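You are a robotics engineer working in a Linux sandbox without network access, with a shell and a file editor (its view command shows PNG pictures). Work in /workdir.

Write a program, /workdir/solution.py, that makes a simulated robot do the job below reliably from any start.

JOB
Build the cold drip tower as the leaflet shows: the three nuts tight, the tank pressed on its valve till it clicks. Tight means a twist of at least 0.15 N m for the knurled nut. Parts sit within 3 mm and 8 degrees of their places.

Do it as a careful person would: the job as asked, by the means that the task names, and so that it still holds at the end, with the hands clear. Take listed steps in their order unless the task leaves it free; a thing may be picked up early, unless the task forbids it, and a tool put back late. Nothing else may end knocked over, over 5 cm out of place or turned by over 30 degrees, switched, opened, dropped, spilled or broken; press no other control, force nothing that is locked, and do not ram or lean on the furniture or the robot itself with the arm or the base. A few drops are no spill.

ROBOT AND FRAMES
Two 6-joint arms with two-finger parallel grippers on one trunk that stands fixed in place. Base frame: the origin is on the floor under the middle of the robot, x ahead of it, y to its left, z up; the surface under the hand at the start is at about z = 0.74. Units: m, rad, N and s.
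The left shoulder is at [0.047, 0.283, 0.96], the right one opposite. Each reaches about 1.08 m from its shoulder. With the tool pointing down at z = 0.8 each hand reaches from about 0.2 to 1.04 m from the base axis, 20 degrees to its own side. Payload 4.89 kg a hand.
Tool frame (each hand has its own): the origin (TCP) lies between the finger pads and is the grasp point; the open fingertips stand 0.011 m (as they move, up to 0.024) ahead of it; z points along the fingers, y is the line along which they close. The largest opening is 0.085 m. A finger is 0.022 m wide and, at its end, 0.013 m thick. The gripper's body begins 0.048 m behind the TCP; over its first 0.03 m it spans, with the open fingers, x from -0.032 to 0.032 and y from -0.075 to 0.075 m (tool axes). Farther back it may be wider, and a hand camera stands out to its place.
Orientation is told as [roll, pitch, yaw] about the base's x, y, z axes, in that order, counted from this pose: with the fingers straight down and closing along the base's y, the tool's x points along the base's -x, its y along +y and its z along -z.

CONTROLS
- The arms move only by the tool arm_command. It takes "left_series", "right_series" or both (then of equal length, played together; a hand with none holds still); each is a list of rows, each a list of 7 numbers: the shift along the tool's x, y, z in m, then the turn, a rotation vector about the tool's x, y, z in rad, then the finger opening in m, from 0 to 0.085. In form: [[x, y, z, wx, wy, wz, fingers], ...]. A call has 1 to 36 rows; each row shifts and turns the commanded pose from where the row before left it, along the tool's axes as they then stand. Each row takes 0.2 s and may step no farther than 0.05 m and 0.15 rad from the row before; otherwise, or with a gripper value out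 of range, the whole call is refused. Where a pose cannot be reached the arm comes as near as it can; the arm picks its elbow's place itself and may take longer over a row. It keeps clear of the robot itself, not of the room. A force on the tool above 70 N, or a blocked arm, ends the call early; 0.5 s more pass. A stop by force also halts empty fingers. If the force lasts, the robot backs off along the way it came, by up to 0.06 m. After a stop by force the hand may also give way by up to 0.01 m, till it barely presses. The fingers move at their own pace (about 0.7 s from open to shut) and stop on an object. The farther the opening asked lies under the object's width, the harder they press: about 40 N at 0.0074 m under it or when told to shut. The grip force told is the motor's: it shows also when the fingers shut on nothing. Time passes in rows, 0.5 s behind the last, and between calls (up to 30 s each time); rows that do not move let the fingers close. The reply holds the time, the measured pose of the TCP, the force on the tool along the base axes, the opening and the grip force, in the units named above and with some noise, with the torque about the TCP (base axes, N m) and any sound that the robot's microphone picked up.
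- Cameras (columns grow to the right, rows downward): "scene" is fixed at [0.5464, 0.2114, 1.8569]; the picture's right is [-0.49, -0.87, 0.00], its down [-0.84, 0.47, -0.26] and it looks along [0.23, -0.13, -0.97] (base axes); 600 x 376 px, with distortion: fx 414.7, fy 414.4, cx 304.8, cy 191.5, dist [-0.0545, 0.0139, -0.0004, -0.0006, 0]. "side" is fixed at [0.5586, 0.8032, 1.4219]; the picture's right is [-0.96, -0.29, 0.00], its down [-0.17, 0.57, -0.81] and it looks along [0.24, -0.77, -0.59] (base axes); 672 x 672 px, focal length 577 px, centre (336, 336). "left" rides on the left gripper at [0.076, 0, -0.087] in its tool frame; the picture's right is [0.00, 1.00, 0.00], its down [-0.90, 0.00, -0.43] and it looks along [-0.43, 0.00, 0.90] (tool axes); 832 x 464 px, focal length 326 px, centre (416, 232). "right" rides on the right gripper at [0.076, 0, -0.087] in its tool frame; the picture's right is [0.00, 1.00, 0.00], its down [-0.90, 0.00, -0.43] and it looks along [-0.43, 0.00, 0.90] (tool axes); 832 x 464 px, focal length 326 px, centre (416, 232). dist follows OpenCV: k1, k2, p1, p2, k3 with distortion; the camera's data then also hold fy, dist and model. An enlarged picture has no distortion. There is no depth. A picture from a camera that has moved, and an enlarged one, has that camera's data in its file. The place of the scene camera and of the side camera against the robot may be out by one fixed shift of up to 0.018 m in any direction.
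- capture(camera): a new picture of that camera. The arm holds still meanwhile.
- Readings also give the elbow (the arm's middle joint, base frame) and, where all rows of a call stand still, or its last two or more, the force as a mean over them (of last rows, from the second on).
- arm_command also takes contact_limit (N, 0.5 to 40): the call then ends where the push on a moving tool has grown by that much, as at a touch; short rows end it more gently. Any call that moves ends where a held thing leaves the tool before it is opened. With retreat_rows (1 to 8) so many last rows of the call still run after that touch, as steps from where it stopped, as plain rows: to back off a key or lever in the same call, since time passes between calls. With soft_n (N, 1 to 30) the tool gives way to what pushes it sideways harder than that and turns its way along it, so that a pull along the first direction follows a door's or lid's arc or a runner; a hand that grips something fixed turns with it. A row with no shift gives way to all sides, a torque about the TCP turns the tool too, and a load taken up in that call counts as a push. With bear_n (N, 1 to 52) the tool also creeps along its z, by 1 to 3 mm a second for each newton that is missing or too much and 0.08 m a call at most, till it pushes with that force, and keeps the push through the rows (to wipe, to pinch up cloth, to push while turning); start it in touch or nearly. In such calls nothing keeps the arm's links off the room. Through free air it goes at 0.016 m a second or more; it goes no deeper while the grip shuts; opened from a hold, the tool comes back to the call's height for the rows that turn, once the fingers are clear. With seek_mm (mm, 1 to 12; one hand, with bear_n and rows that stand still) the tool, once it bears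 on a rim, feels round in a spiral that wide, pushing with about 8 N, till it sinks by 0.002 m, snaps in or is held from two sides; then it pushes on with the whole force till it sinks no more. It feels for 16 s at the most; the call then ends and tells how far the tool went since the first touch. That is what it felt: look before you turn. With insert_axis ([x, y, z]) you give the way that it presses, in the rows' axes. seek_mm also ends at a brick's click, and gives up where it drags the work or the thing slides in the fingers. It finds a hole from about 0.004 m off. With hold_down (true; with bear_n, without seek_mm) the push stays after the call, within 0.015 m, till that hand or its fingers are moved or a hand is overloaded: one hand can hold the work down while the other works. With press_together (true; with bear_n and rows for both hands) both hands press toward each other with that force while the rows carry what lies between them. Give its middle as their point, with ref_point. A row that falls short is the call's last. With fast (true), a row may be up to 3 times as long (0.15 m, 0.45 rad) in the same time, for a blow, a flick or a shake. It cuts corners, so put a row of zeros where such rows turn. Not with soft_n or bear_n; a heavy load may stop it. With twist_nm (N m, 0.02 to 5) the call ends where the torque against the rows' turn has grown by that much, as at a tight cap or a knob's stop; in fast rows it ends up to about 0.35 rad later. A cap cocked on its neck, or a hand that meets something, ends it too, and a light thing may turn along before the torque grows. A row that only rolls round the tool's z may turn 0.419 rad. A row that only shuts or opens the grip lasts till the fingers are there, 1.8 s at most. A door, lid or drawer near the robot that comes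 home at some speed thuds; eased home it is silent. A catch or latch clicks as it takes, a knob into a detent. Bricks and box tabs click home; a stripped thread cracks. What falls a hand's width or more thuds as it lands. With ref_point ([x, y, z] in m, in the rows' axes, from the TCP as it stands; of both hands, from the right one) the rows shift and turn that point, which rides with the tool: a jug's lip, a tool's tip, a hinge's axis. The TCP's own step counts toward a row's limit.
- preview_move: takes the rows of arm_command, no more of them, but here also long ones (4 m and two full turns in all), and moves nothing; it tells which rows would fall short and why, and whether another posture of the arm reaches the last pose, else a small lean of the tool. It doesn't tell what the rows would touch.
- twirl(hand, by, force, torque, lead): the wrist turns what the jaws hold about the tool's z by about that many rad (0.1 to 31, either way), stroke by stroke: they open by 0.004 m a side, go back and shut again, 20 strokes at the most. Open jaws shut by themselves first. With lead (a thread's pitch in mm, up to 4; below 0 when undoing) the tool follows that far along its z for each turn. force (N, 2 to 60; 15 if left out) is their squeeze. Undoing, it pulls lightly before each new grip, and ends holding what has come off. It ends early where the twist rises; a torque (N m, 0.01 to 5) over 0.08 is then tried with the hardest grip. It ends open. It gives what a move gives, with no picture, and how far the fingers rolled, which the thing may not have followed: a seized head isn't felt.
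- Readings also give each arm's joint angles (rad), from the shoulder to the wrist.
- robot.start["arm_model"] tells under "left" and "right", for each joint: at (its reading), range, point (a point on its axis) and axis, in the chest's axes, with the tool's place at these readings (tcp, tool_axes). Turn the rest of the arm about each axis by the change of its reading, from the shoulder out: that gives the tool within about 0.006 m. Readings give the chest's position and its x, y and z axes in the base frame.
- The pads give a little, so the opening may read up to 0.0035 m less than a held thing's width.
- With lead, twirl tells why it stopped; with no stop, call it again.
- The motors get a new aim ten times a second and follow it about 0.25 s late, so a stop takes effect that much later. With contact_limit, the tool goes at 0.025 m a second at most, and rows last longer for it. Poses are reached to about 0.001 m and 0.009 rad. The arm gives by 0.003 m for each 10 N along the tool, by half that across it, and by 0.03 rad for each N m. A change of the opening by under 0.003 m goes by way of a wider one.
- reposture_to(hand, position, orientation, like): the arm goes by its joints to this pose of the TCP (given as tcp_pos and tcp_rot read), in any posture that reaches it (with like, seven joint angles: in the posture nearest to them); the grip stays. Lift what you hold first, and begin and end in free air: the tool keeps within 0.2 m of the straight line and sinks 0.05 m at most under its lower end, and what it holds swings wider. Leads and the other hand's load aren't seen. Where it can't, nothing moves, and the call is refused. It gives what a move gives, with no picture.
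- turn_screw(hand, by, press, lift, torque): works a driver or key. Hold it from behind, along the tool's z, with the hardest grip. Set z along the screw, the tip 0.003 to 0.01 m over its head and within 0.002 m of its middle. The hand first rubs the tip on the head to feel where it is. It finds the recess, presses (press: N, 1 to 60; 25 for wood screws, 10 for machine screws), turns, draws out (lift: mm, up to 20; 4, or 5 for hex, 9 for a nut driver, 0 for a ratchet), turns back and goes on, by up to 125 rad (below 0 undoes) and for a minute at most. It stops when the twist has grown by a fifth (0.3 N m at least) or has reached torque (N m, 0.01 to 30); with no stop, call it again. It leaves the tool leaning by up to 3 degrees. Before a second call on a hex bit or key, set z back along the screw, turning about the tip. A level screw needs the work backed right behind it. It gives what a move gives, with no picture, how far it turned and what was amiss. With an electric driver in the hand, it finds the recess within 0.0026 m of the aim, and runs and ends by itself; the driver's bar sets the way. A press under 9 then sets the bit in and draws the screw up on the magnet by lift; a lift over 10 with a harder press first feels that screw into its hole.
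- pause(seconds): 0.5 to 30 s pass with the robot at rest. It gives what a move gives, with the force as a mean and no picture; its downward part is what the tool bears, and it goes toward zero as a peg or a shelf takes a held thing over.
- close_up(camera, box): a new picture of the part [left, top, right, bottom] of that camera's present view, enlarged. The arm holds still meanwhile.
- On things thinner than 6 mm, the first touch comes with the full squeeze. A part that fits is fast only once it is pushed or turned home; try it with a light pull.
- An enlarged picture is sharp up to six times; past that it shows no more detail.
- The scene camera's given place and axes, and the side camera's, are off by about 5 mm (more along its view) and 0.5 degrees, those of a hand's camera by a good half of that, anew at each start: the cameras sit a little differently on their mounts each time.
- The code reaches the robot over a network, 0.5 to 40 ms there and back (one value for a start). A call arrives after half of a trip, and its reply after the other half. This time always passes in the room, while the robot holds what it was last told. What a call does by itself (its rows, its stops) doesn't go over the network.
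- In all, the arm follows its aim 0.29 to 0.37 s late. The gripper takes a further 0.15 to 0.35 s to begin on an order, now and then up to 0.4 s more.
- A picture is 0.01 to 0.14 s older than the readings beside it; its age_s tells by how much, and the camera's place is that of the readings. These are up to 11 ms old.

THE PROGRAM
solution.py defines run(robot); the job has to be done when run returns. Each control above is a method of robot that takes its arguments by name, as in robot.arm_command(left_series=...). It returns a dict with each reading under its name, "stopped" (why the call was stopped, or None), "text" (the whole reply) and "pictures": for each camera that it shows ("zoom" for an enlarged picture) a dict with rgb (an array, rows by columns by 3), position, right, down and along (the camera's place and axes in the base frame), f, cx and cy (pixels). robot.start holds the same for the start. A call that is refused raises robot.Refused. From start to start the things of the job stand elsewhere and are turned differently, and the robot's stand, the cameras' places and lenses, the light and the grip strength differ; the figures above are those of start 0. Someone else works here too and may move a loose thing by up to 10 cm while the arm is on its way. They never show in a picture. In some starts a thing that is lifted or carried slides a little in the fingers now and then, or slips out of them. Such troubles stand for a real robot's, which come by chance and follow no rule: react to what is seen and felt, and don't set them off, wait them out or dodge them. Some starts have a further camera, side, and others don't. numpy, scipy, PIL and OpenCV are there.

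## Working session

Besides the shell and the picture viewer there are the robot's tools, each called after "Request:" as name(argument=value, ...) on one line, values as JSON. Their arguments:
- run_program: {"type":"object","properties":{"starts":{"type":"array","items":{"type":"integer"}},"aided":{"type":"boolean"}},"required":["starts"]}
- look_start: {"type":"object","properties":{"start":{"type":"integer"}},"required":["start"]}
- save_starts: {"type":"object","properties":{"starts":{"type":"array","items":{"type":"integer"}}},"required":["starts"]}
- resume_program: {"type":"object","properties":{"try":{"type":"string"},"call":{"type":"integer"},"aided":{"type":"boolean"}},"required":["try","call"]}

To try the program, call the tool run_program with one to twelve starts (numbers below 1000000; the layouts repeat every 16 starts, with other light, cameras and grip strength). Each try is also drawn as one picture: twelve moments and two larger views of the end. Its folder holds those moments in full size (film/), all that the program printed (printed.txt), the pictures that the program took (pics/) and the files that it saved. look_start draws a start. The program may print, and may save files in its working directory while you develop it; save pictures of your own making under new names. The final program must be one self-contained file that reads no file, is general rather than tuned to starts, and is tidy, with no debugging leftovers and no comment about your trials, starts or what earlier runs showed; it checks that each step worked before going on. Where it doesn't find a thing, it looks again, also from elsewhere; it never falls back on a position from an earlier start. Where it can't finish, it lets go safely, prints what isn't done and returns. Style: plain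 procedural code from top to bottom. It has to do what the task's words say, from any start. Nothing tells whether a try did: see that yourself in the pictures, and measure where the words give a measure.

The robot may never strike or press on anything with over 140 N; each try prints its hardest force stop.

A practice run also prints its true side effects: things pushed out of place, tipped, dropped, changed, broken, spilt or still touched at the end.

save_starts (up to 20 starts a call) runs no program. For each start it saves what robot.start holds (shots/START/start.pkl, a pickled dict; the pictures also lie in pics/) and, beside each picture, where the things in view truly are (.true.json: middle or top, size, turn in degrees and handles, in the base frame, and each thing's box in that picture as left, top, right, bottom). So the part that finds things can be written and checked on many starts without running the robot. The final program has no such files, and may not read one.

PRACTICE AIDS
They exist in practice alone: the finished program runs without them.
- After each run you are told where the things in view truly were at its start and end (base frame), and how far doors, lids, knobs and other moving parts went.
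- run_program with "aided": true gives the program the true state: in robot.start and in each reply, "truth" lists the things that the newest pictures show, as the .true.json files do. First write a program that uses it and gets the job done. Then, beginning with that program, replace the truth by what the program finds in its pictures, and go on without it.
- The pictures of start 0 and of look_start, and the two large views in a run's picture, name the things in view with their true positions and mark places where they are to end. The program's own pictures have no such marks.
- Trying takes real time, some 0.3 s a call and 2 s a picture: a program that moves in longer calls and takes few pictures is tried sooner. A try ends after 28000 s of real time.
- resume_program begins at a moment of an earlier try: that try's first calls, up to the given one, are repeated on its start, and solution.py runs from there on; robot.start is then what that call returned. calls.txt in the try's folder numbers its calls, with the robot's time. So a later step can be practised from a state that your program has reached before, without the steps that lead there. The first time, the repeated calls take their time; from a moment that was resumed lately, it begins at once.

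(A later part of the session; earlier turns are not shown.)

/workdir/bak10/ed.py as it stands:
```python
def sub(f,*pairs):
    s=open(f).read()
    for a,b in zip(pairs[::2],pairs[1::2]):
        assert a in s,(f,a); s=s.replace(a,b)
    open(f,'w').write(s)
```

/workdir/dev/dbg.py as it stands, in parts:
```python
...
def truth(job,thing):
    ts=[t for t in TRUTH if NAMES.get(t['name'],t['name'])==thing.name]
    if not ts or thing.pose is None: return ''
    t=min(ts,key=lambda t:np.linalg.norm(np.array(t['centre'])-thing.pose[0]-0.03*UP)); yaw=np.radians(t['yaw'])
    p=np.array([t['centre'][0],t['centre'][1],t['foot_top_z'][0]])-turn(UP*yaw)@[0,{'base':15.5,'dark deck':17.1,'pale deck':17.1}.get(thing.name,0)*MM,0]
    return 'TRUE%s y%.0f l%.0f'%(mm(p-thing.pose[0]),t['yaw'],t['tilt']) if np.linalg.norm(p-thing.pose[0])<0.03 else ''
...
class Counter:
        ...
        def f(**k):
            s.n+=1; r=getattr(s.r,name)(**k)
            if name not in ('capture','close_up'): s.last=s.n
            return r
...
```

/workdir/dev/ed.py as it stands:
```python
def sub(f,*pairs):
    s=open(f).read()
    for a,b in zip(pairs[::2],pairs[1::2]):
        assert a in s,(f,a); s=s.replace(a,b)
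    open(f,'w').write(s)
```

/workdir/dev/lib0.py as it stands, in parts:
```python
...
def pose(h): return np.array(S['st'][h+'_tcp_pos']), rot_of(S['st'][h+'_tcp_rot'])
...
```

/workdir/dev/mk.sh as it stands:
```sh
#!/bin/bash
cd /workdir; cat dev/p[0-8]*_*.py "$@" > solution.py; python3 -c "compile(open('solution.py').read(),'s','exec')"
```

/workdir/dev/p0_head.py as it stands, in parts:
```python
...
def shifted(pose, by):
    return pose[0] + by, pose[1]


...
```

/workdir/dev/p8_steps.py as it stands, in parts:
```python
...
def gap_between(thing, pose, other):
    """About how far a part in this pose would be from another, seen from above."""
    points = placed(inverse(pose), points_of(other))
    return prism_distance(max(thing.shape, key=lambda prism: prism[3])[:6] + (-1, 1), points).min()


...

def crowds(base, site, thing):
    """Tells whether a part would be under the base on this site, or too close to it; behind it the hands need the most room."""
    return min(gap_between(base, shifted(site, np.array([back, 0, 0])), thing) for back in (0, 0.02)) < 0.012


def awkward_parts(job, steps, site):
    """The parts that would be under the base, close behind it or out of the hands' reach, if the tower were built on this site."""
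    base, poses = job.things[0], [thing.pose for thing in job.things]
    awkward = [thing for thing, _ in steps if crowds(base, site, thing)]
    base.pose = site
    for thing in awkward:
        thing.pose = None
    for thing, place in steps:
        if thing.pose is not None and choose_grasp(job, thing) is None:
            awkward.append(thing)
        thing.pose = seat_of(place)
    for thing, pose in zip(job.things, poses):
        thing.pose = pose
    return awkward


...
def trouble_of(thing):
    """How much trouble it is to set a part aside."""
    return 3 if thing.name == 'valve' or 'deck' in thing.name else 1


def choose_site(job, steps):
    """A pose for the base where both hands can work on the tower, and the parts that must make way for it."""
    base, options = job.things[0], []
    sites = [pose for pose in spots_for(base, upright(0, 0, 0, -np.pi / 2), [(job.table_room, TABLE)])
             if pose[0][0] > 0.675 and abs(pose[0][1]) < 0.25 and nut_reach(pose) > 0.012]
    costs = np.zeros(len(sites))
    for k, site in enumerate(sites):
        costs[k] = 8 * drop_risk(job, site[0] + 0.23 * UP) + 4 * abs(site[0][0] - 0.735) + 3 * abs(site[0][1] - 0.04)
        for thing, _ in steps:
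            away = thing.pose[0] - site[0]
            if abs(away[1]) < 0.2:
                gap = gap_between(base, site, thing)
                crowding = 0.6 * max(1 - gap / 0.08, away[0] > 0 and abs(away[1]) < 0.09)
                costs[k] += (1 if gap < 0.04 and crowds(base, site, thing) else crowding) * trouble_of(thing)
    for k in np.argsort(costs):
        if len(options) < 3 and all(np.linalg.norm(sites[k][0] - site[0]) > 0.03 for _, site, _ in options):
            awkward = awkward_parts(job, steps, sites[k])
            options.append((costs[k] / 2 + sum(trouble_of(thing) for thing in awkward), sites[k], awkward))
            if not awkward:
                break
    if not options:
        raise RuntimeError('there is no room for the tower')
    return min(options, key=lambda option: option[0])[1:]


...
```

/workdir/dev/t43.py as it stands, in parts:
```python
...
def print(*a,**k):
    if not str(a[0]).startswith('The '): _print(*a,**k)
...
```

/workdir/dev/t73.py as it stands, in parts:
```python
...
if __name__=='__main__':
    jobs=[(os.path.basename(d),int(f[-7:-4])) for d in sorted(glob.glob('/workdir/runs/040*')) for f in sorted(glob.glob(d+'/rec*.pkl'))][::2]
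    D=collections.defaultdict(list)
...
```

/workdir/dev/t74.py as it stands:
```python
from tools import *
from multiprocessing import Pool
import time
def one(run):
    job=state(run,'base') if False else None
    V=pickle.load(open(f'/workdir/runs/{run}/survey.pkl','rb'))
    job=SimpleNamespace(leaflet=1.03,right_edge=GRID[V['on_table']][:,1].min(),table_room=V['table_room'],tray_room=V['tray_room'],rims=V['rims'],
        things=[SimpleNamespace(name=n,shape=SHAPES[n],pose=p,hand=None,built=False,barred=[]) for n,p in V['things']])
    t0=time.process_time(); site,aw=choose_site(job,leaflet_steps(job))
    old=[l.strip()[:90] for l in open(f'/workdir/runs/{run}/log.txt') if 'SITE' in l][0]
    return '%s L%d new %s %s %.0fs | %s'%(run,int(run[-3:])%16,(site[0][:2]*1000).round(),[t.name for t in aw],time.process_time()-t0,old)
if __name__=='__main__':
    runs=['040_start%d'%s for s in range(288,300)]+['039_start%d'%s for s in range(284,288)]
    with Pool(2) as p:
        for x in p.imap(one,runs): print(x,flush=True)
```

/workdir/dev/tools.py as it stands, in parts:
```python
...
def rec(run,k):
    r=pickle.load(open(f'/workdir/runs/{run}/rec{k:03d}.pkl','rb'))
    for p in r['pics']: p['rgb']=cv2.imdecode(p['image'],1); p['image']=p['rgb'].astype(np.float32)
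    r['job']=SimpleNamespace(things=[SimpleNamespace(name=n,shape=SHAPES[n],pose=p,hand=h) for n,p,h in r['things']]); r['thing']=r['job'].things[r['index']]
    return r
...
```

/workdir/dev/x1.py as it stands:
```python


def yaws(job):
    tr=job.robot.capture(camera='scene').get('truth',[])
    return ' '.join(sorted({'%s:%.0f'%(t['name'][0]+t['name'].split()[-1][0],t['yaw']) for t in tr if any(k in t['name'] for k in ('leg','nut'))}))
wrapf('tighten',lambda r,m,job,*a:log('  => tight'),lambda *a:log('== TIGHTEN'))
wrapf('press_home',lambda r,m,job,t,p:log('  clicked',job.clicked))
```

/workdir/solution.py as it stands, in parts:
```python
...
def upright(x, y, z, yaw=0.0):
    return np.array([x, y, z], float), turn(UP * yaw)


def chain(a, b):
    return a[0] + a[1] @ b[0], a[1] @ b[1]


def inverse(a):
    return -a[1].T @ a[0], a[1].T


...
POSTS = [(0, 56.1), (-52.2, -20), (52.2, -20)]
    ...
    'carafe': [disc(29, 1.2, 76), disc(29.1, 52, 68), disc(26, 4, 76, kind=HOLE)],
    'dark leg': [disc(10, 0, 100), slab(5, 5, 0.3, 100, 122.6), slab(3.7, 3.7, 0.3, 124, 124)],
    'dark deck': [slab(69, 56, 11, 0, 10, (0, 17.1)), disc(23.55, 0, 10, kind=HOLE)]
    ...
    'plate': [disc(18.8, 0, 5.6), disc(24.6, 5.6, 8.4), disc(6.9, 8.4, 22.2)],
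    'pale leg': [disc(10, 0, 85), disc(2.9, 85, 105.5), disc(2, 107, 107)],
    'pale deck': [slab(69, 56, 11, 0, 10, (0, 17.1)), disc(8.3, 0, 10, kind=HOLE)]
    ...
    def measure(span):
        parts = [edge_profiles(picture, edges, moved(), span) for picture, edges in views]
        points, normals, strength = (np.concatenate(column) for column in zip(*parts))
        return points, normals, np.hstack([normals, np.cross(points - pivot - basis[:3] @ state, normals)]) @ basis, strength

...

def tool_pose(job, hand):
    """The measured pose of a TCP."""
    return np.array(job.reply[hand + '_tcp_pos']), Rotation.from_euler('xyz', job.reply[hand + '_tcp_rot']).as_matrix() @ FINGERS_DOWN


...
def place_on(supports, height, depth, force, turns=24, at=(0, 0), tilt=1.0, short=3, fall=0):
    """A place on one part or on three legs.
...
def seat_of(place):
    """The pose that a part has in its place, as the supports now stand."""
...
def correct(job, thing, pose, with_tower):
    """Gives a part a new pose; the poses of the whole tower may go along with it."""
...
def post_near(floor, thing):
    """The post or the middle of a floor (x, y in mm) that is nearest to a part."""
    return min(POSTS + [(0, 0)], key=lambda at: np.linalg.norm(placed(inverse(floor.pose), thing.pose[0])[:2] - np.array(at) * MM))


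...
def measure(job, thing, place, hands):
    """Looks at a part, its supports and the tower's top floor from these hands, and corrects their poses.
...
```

```bash
cd /workdir/dev; python3 - <<'E'
from ed import sub
sub('p8_steps.py',
'''    """The parts that would be under the base, close behind it or out of the hands' reach, if the tower were built on this site."""
    base, poses = job.things[0], [thing.pose for thing in job.things]
    awkward = [thing for thing, _ in steps if crowds(base, site, thing)]
    base.pose = site
''',
'''    """The parts that would be under the base or out of the hands' reach, if the tower were built on this site or a little behind it."""
    base, poses = job.things[0], [thing.pose for thing in job.things]
    awkward = [thing for thing, _ in steps if gap_between(base, site, thing) < 0.012]
    base.pose = shifted(site, np.array([0.008, 0, 0]))
''',
'''def crowds(base, site, thing):
    """Tells whether a part would be under the base on this site, or too close to it; behind it the hands need the most room."""
    return min(gap_between(base, shifted(site, np.array([back, 0, 0])), thing) for back in (0, 0.02)) < 0.012


''','',
'''                gap = gap_between(base, site, thing)
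                crowding = 0.6 * max(1 - gap / 0.08, away[0] > 0 and abs(away[1]) < 0.09)
                costs[k] += (1 if gap < 0.04 and crowds(base, site, thing) else crowding) * trouble_of(thing)
''',
'''                gap = gap_between(base, site, thing)
                crowding = 1 if gap < 0.012 else 0.6 * max(1 - gap / 0.08, away[0] > 0 and abs(away[1]) < 0.09)
                costs[k] += crowding * trouble_of(thing)
''')
E
python3 t74.py; grep -A9 "MOVE nut" ../runs/039_start285/log.txt | grep -E "MOVE|pick" | cut -c1-150;  grep -E "MOVE (base|carafe)|=> True base" ../runs/039_start285/log.txt ../runs/038_start269/log.txt | cut -c1-170
```

```text
040_start288 L0 new [772.  80.] ['nut'] 6s | 28 SITE [772.0 80.0 740.0] y-90.0 l0.0 ['nut'] cpu 43
040_start289 L1 new [796. 128.] ['plate'] 5s | 28 SITE [796.0 128.0 740.0] y-90.0 l0.0 ['plate'] cpu 45
040_start290 L2 new [772.  68.] ['plate'] 5s | 28 SITE [772.0 68.0 740.0] y-90.0 l0.0 ['plate'] cpu 47
040_start291 L3 new [772.  68.] ['nut'] 5s | 28 SITE [772.0 68.0 740.0] y-90.0 l0.0 ['nut'] cpu 49
040_start292 L4 new [796. 128.] [] 2s | 27 SITE [796.0 128.0 740.0] y-90.0 l0.0 [] cpu 39
040_start293 L5 new [772.  68.] [] 2s | 28 SITE [772.0 68.0 740.0] y-90.0 l0.0 [] cpu 39
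040_start294 L6 new [784.  92.] [] 2s | 27 SITE [784.0 92.0 740.0] y-90.0 l0.0 [] cpu 40
040_start295 L7 new [796. 128.] [] 2s | 28 SITE [796.0 128.0 740.0] y-90.0 l0.0 [] cpu 38
040_start296 L8 new [772. 140.] [] 6s | 27 SITE [772.0 140.0 740.0] y-90.0 l0.0 [] cpu 48
040_start297 L9 new [748. -16.] ['lid'] 5s | 28 SITE [748.0 -16.0 740.0] y-90.0 l0.0 ['lid'] cpu 47
040_start298 L10 new [760. -40.] ['pale deck', 'nut'] 6s | 28 SITE [760.0 -40.0 740.0] y-90.0 l0.0 ['pale deck', 'nut'] cpu 44
040_start299 L11 new [784.  92.] [] 3s | 28 SITE [784.0 92.0 740.0] y-90.0 l0.0 [] cpu 39
039_start284 L12 new [760.  68.] ['nut'] 7s | 96 SITE [760.0 68.0 740.0] y-90.0 l0.0 [] cpu 50
039_start285 L13 new [748.  20.] ['cup'] 6s | 28 SITE [736.0 -16.0 740.0] y-90.0 l0.0 ['cup'] cpu 41
039_start286 L14 new [760.  44.] [] 4s | 28 SITE [760.0 44.0 740.0] y-90.0 l0.0 [] cpu 42
039_start287 L15 new [772.  80.] ['nut'] 5s | 27 SITE [772.0 80.0 740.0] y-90.0 l0.0 ['nut'] cpu 45
 890 == MOVE nut [846.0 -65.7 739.3] y0.2 l3.5 to [792.0 -15.1 972.0] y90.0 l0.0
../runs/039_start285/log.txt:  84 == MOVE base [694.3 15.5 740.3] y94.5 l0.1 to [736.0 -16.0 740.0] y-90.0 l0.0
../runs/039_start285/log.txt: 131   => True base [736.0 -15.6 740.2] y-90.1 l0.3 seat [-0.0 0.4 0.2]
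../runs/039_start285/log.txt: 131 == MOVE carafe [929.5 -502.1 741.5] y0.4 l0.9 to [736.0 -15.6 760.2] y-90.1 l0.0
../runs/039_start285/log.txt: 223 == MOVE carafe [911.6 -484.3 768.8] y9.2 l89.9 to [868.0 -496.0 740.0] y9.2 l0.0
../runs/039_start285/log.txt: 223 == MOVE carafe [911.6 -484.3 768.8] y9.2 l89.9 to [892.0 -436.0 740.0] y9.2 l0.0
../runs/039_start285/log.txt: 223 == MOVE carafe [911.6 -484.3 768.8] y9.2 l89.9 to [784.0 -352.0 745.0] y9.2 l0.0
../runs/039_start285/log.txt: 223 == MOVE carafe [911.6 -484.3 768.8] y9.2 l89.9 to [712.0 -496.0 740.0] y9.2 l0.0
../runs/039_start285/log.txt: 223 == MOVE carafe [911.6 -484.3 768.8] y9.2 l89.9 to [868.0 488.0 740.0] y9.2 l0.0
../runs/039_start285/log.txt: 223 == MOVE carafe [911.6 -484.3 768.8] y9.2 l89.9 to [640.0 128.0 740.0] y9.2 l0.0
../runs/039_start285/log.txt: 223 == MOVE carafe [911.6 -484.3 768.8] y9.2 l89.9 to [808.0 -292.0 745.0] y9.2 l0.0
../runs/039_start285/log.txt: 223 == MOVE carafe [911.6 -484.3 768.8] y9.2 l89.9 to [688.0 -232.0 745.0] y9.2 l0.0
../runs/039_start285/log.txt: 223 == MOVE carafe [911.6 -484.3 768.8] y9.2 l89.9 to [892.0 -496.0 774.1] y180.0 l90.0
../runs/039_start285/log.txt: 264 == MOVE carafe [892.1 -496.0 768.6] y89.1 l90.3 to [736.0 -15.6 760.2] y-90.1 l0.0
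../runs/038_start269/log.txt:  91 == MOVE base [694.1 16.1 740.3] y94.4 l0.1 to [736.0 -16.0 740.0] y-90.0 l0.0
../runs/038_start269/log.txt: 206   => True base [733.4 -18.7 740.2] y-89.8 l0.1 seat [-2.6 -2.7 0.2]
../runs/038_start269/log.txt: 206 == MOVE carafe [929.0 -502.1 740.2] y0.1 l1.1 to [733.4 -18.7 760.2] y-89.8 l0.0
../runs/038_start269/log.txt: 233 == MOVE carafe [727.1 -13.4 784.0] y30.1 l0.3 to [868.0 -496.0 740.0] y30.1 l0.0
../runs/038_start269/log.txt: 251 == MOVE carafe [869.3 -496.0 739.3] y0.4 l0.3 to [733.4 -18.7 760.2] y-89.8 l0.0
```

```bash
cd /workdir/dev; cat > t75.py <<'E'
from tools import *
from multiprocessing import Pool
ORDER=['base','carafe','dark leg','dark deck','cup','sieve','plate','pale leg','pale deck','nut','valve','tank','lid']
def one(a):
    run,k=a
    r=rec(run,k); job=r['job']; th=r['thing']
    if not th.hand or th.pose[0][2]<0.82 or th.name not in ('sieve','plate','pale leg','nut','tank','lid','pale deck'): return
    after=[t.pose for t in job.things]; base=job.things[0]
    for t,p in zip(job.things,r['before']):
        t.pose=p; t.built=t is not th and np.linalg.norm((p[0]-base.pose[0])[:2])<0.075 and ORDER.index(t.name)<=ORDER.index(th.name)
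    S={'dark deck':'dark leg','sieve':'cup','plate':'cup','pale leg':'dark leg','pale deck':'pale leg','nut':'pale leg','tank':'valve','lid':'tank'}[th.name]
    sups=[t for t in job.things if t.name==S]
    H={'dark deck':100,'sieve':4.3,'plate':60,'pale leg':110,'pale deck':85,'nut':102,'tank':32,'lid':72.8}[th.name]
    if 'deck' in th.name: sups.sort(key=lambda t:POSTS.index(post_near(base,t)))
    else: sups=[min(sups,key=lambda t:np.linalg.norm((t.pose[0]-th.pose[0])[:2]))]
    place=place_on(sups,H,5,3)
    pics={p['hand']:p for p in r['pics']}
    g=measure.__globals__; g['look']=lambda job,hand,*a:pics[hand]; g['tool_pose']=lambda job,hand:pics[hand]['tool']
    th.grasp=chain(inverse(pics[th.hand]['tool']),th.pose)
    G=np.random.default_rng(k+int(run[-3:])*100); an=G.uniform(0,7); d=G.uniform(0.004,0.02); s=G.uniform(-0.2,0.2)
    correct(job,base,chain(base.pose,upright(d*np.cos(an),d*np.sin(an),0,s)),True)
    ok=measure(job,th,place,[p['hand'] for p in r['pics']])
    new=th.pose[0]-seat_of(place)[0]
    for t,p in zip(job.things,after): t.pose=p
    old=th.pose[0]-seat_of(place)[0]
    return run,k,th.name,ok,round(d*1000),round(np.degrees(s)),((new-old)*1000).round(1)
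if __name__=='__main__':
    jobs=[(os.path.basename(d),int(f[-7:-4])) for d in sorted(glob.glob('/workdir/runs/040*')) for f in sorted(glob.glob(d+'/rec*.pkl'))][::14]
    with Pool(2) as p:
        for x in p.imap(one,jobs):
            if x: print(*x,flush=True)
E
timeout 200 python3 t75.py; cd ..; dev/mk.sh dev/dbg.py dev/x1.py; python3 dev/t17.py 13 /workdir/runs/039_start285/survey.pkl | grep -v hover | grep -E "SITE|fail|False|END|Stopped|rror|lid is"; dev/mk.sh; awk 'length>150{print FILENAME": "FNR": "length}' solution.py
```

```text
040_start288 29 pale leg True 16 10 [ 0.  -0.1 -0. ]
040_start288 57 tank True 17 5 [ 0.4  0.5 -0.1]
040_start289 24 sieve True 13 2 [ 0.1 -0.1 -0.1]
040_start289 38 pale leg True 6 -1 [-0.  -0.  -0.1]
040_start289 52 nut True 5 11 [ 0.2 -0.1 -0. ]
040_start290 31 pale leg True 4 9 [ 0.2 -0.1 -0. ]
040_start290 45 pale deck True 16 6 [14.4 -3.5 -1.6]
040_start291 33 pale leg True 11 0 [ 0.1  8.2 -1.4]
040_start291 61 tank True 12 10 [-0.1  0.2  0.1]
040_start292 24 plate True 17 2 [-0.1  0.   0. ]
040_start292 38 pale deck True 19 -10 [  4.2 -18.9  -0.4]
040_start293 33 pale leg True 17 -11 [-0.1 -0.1  1.5]
040_start293 47 nut True 9 -4 [-0.2  0.2 -0.2]
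040_start294 30 pale leg True 13 2 [ 0.  -0.1  1.1]
040_start294 44 nut True 15 11 [ 0. -0.  0.]
040_start294 58 lid True 6 1 [-0. -0.  0.]
040_start295 27 pale leg True 11 -2 [13.8 -0.1  0.3]
040_start295 41 nut True 5 -1 [-0.1 -0.   0.1]
040_start296 22 sieve True 16 -8 [ 0.1  0.1 -0.1]
040_start296 36 pale deck True 10 0 [ 1.3 -8.9 -0.9]
040_start297 36 pale leg True 10 8 [-0.1 -0.  -0. ]
040_start297 50 nut True 15 11 [ 0.1  0.  -0.1]
040_start298 45 nut True 11 -1 [ 0.5 -0.3 -0.1]
040_start298 59 tank True 5 -1 [-0.1  0.2  0. ]
040_start299 37 pale deck True 13 -10 [13.9  1.5 -0.8]
  26 SITE [748.0 20.0 740.0] y-90.0 l0.0 ['cup'] cpu 7
 713 END cpu 39
The lid is in place.
```

```bash
cd /workdir; cp solution.py dev/final2.txt; md5sum solution.py; grep -c "open(\|pickle\|truth" solution.py
```

```text
029ac8e6d1aa2a8194354d43117f91d0  solution.py
0
```

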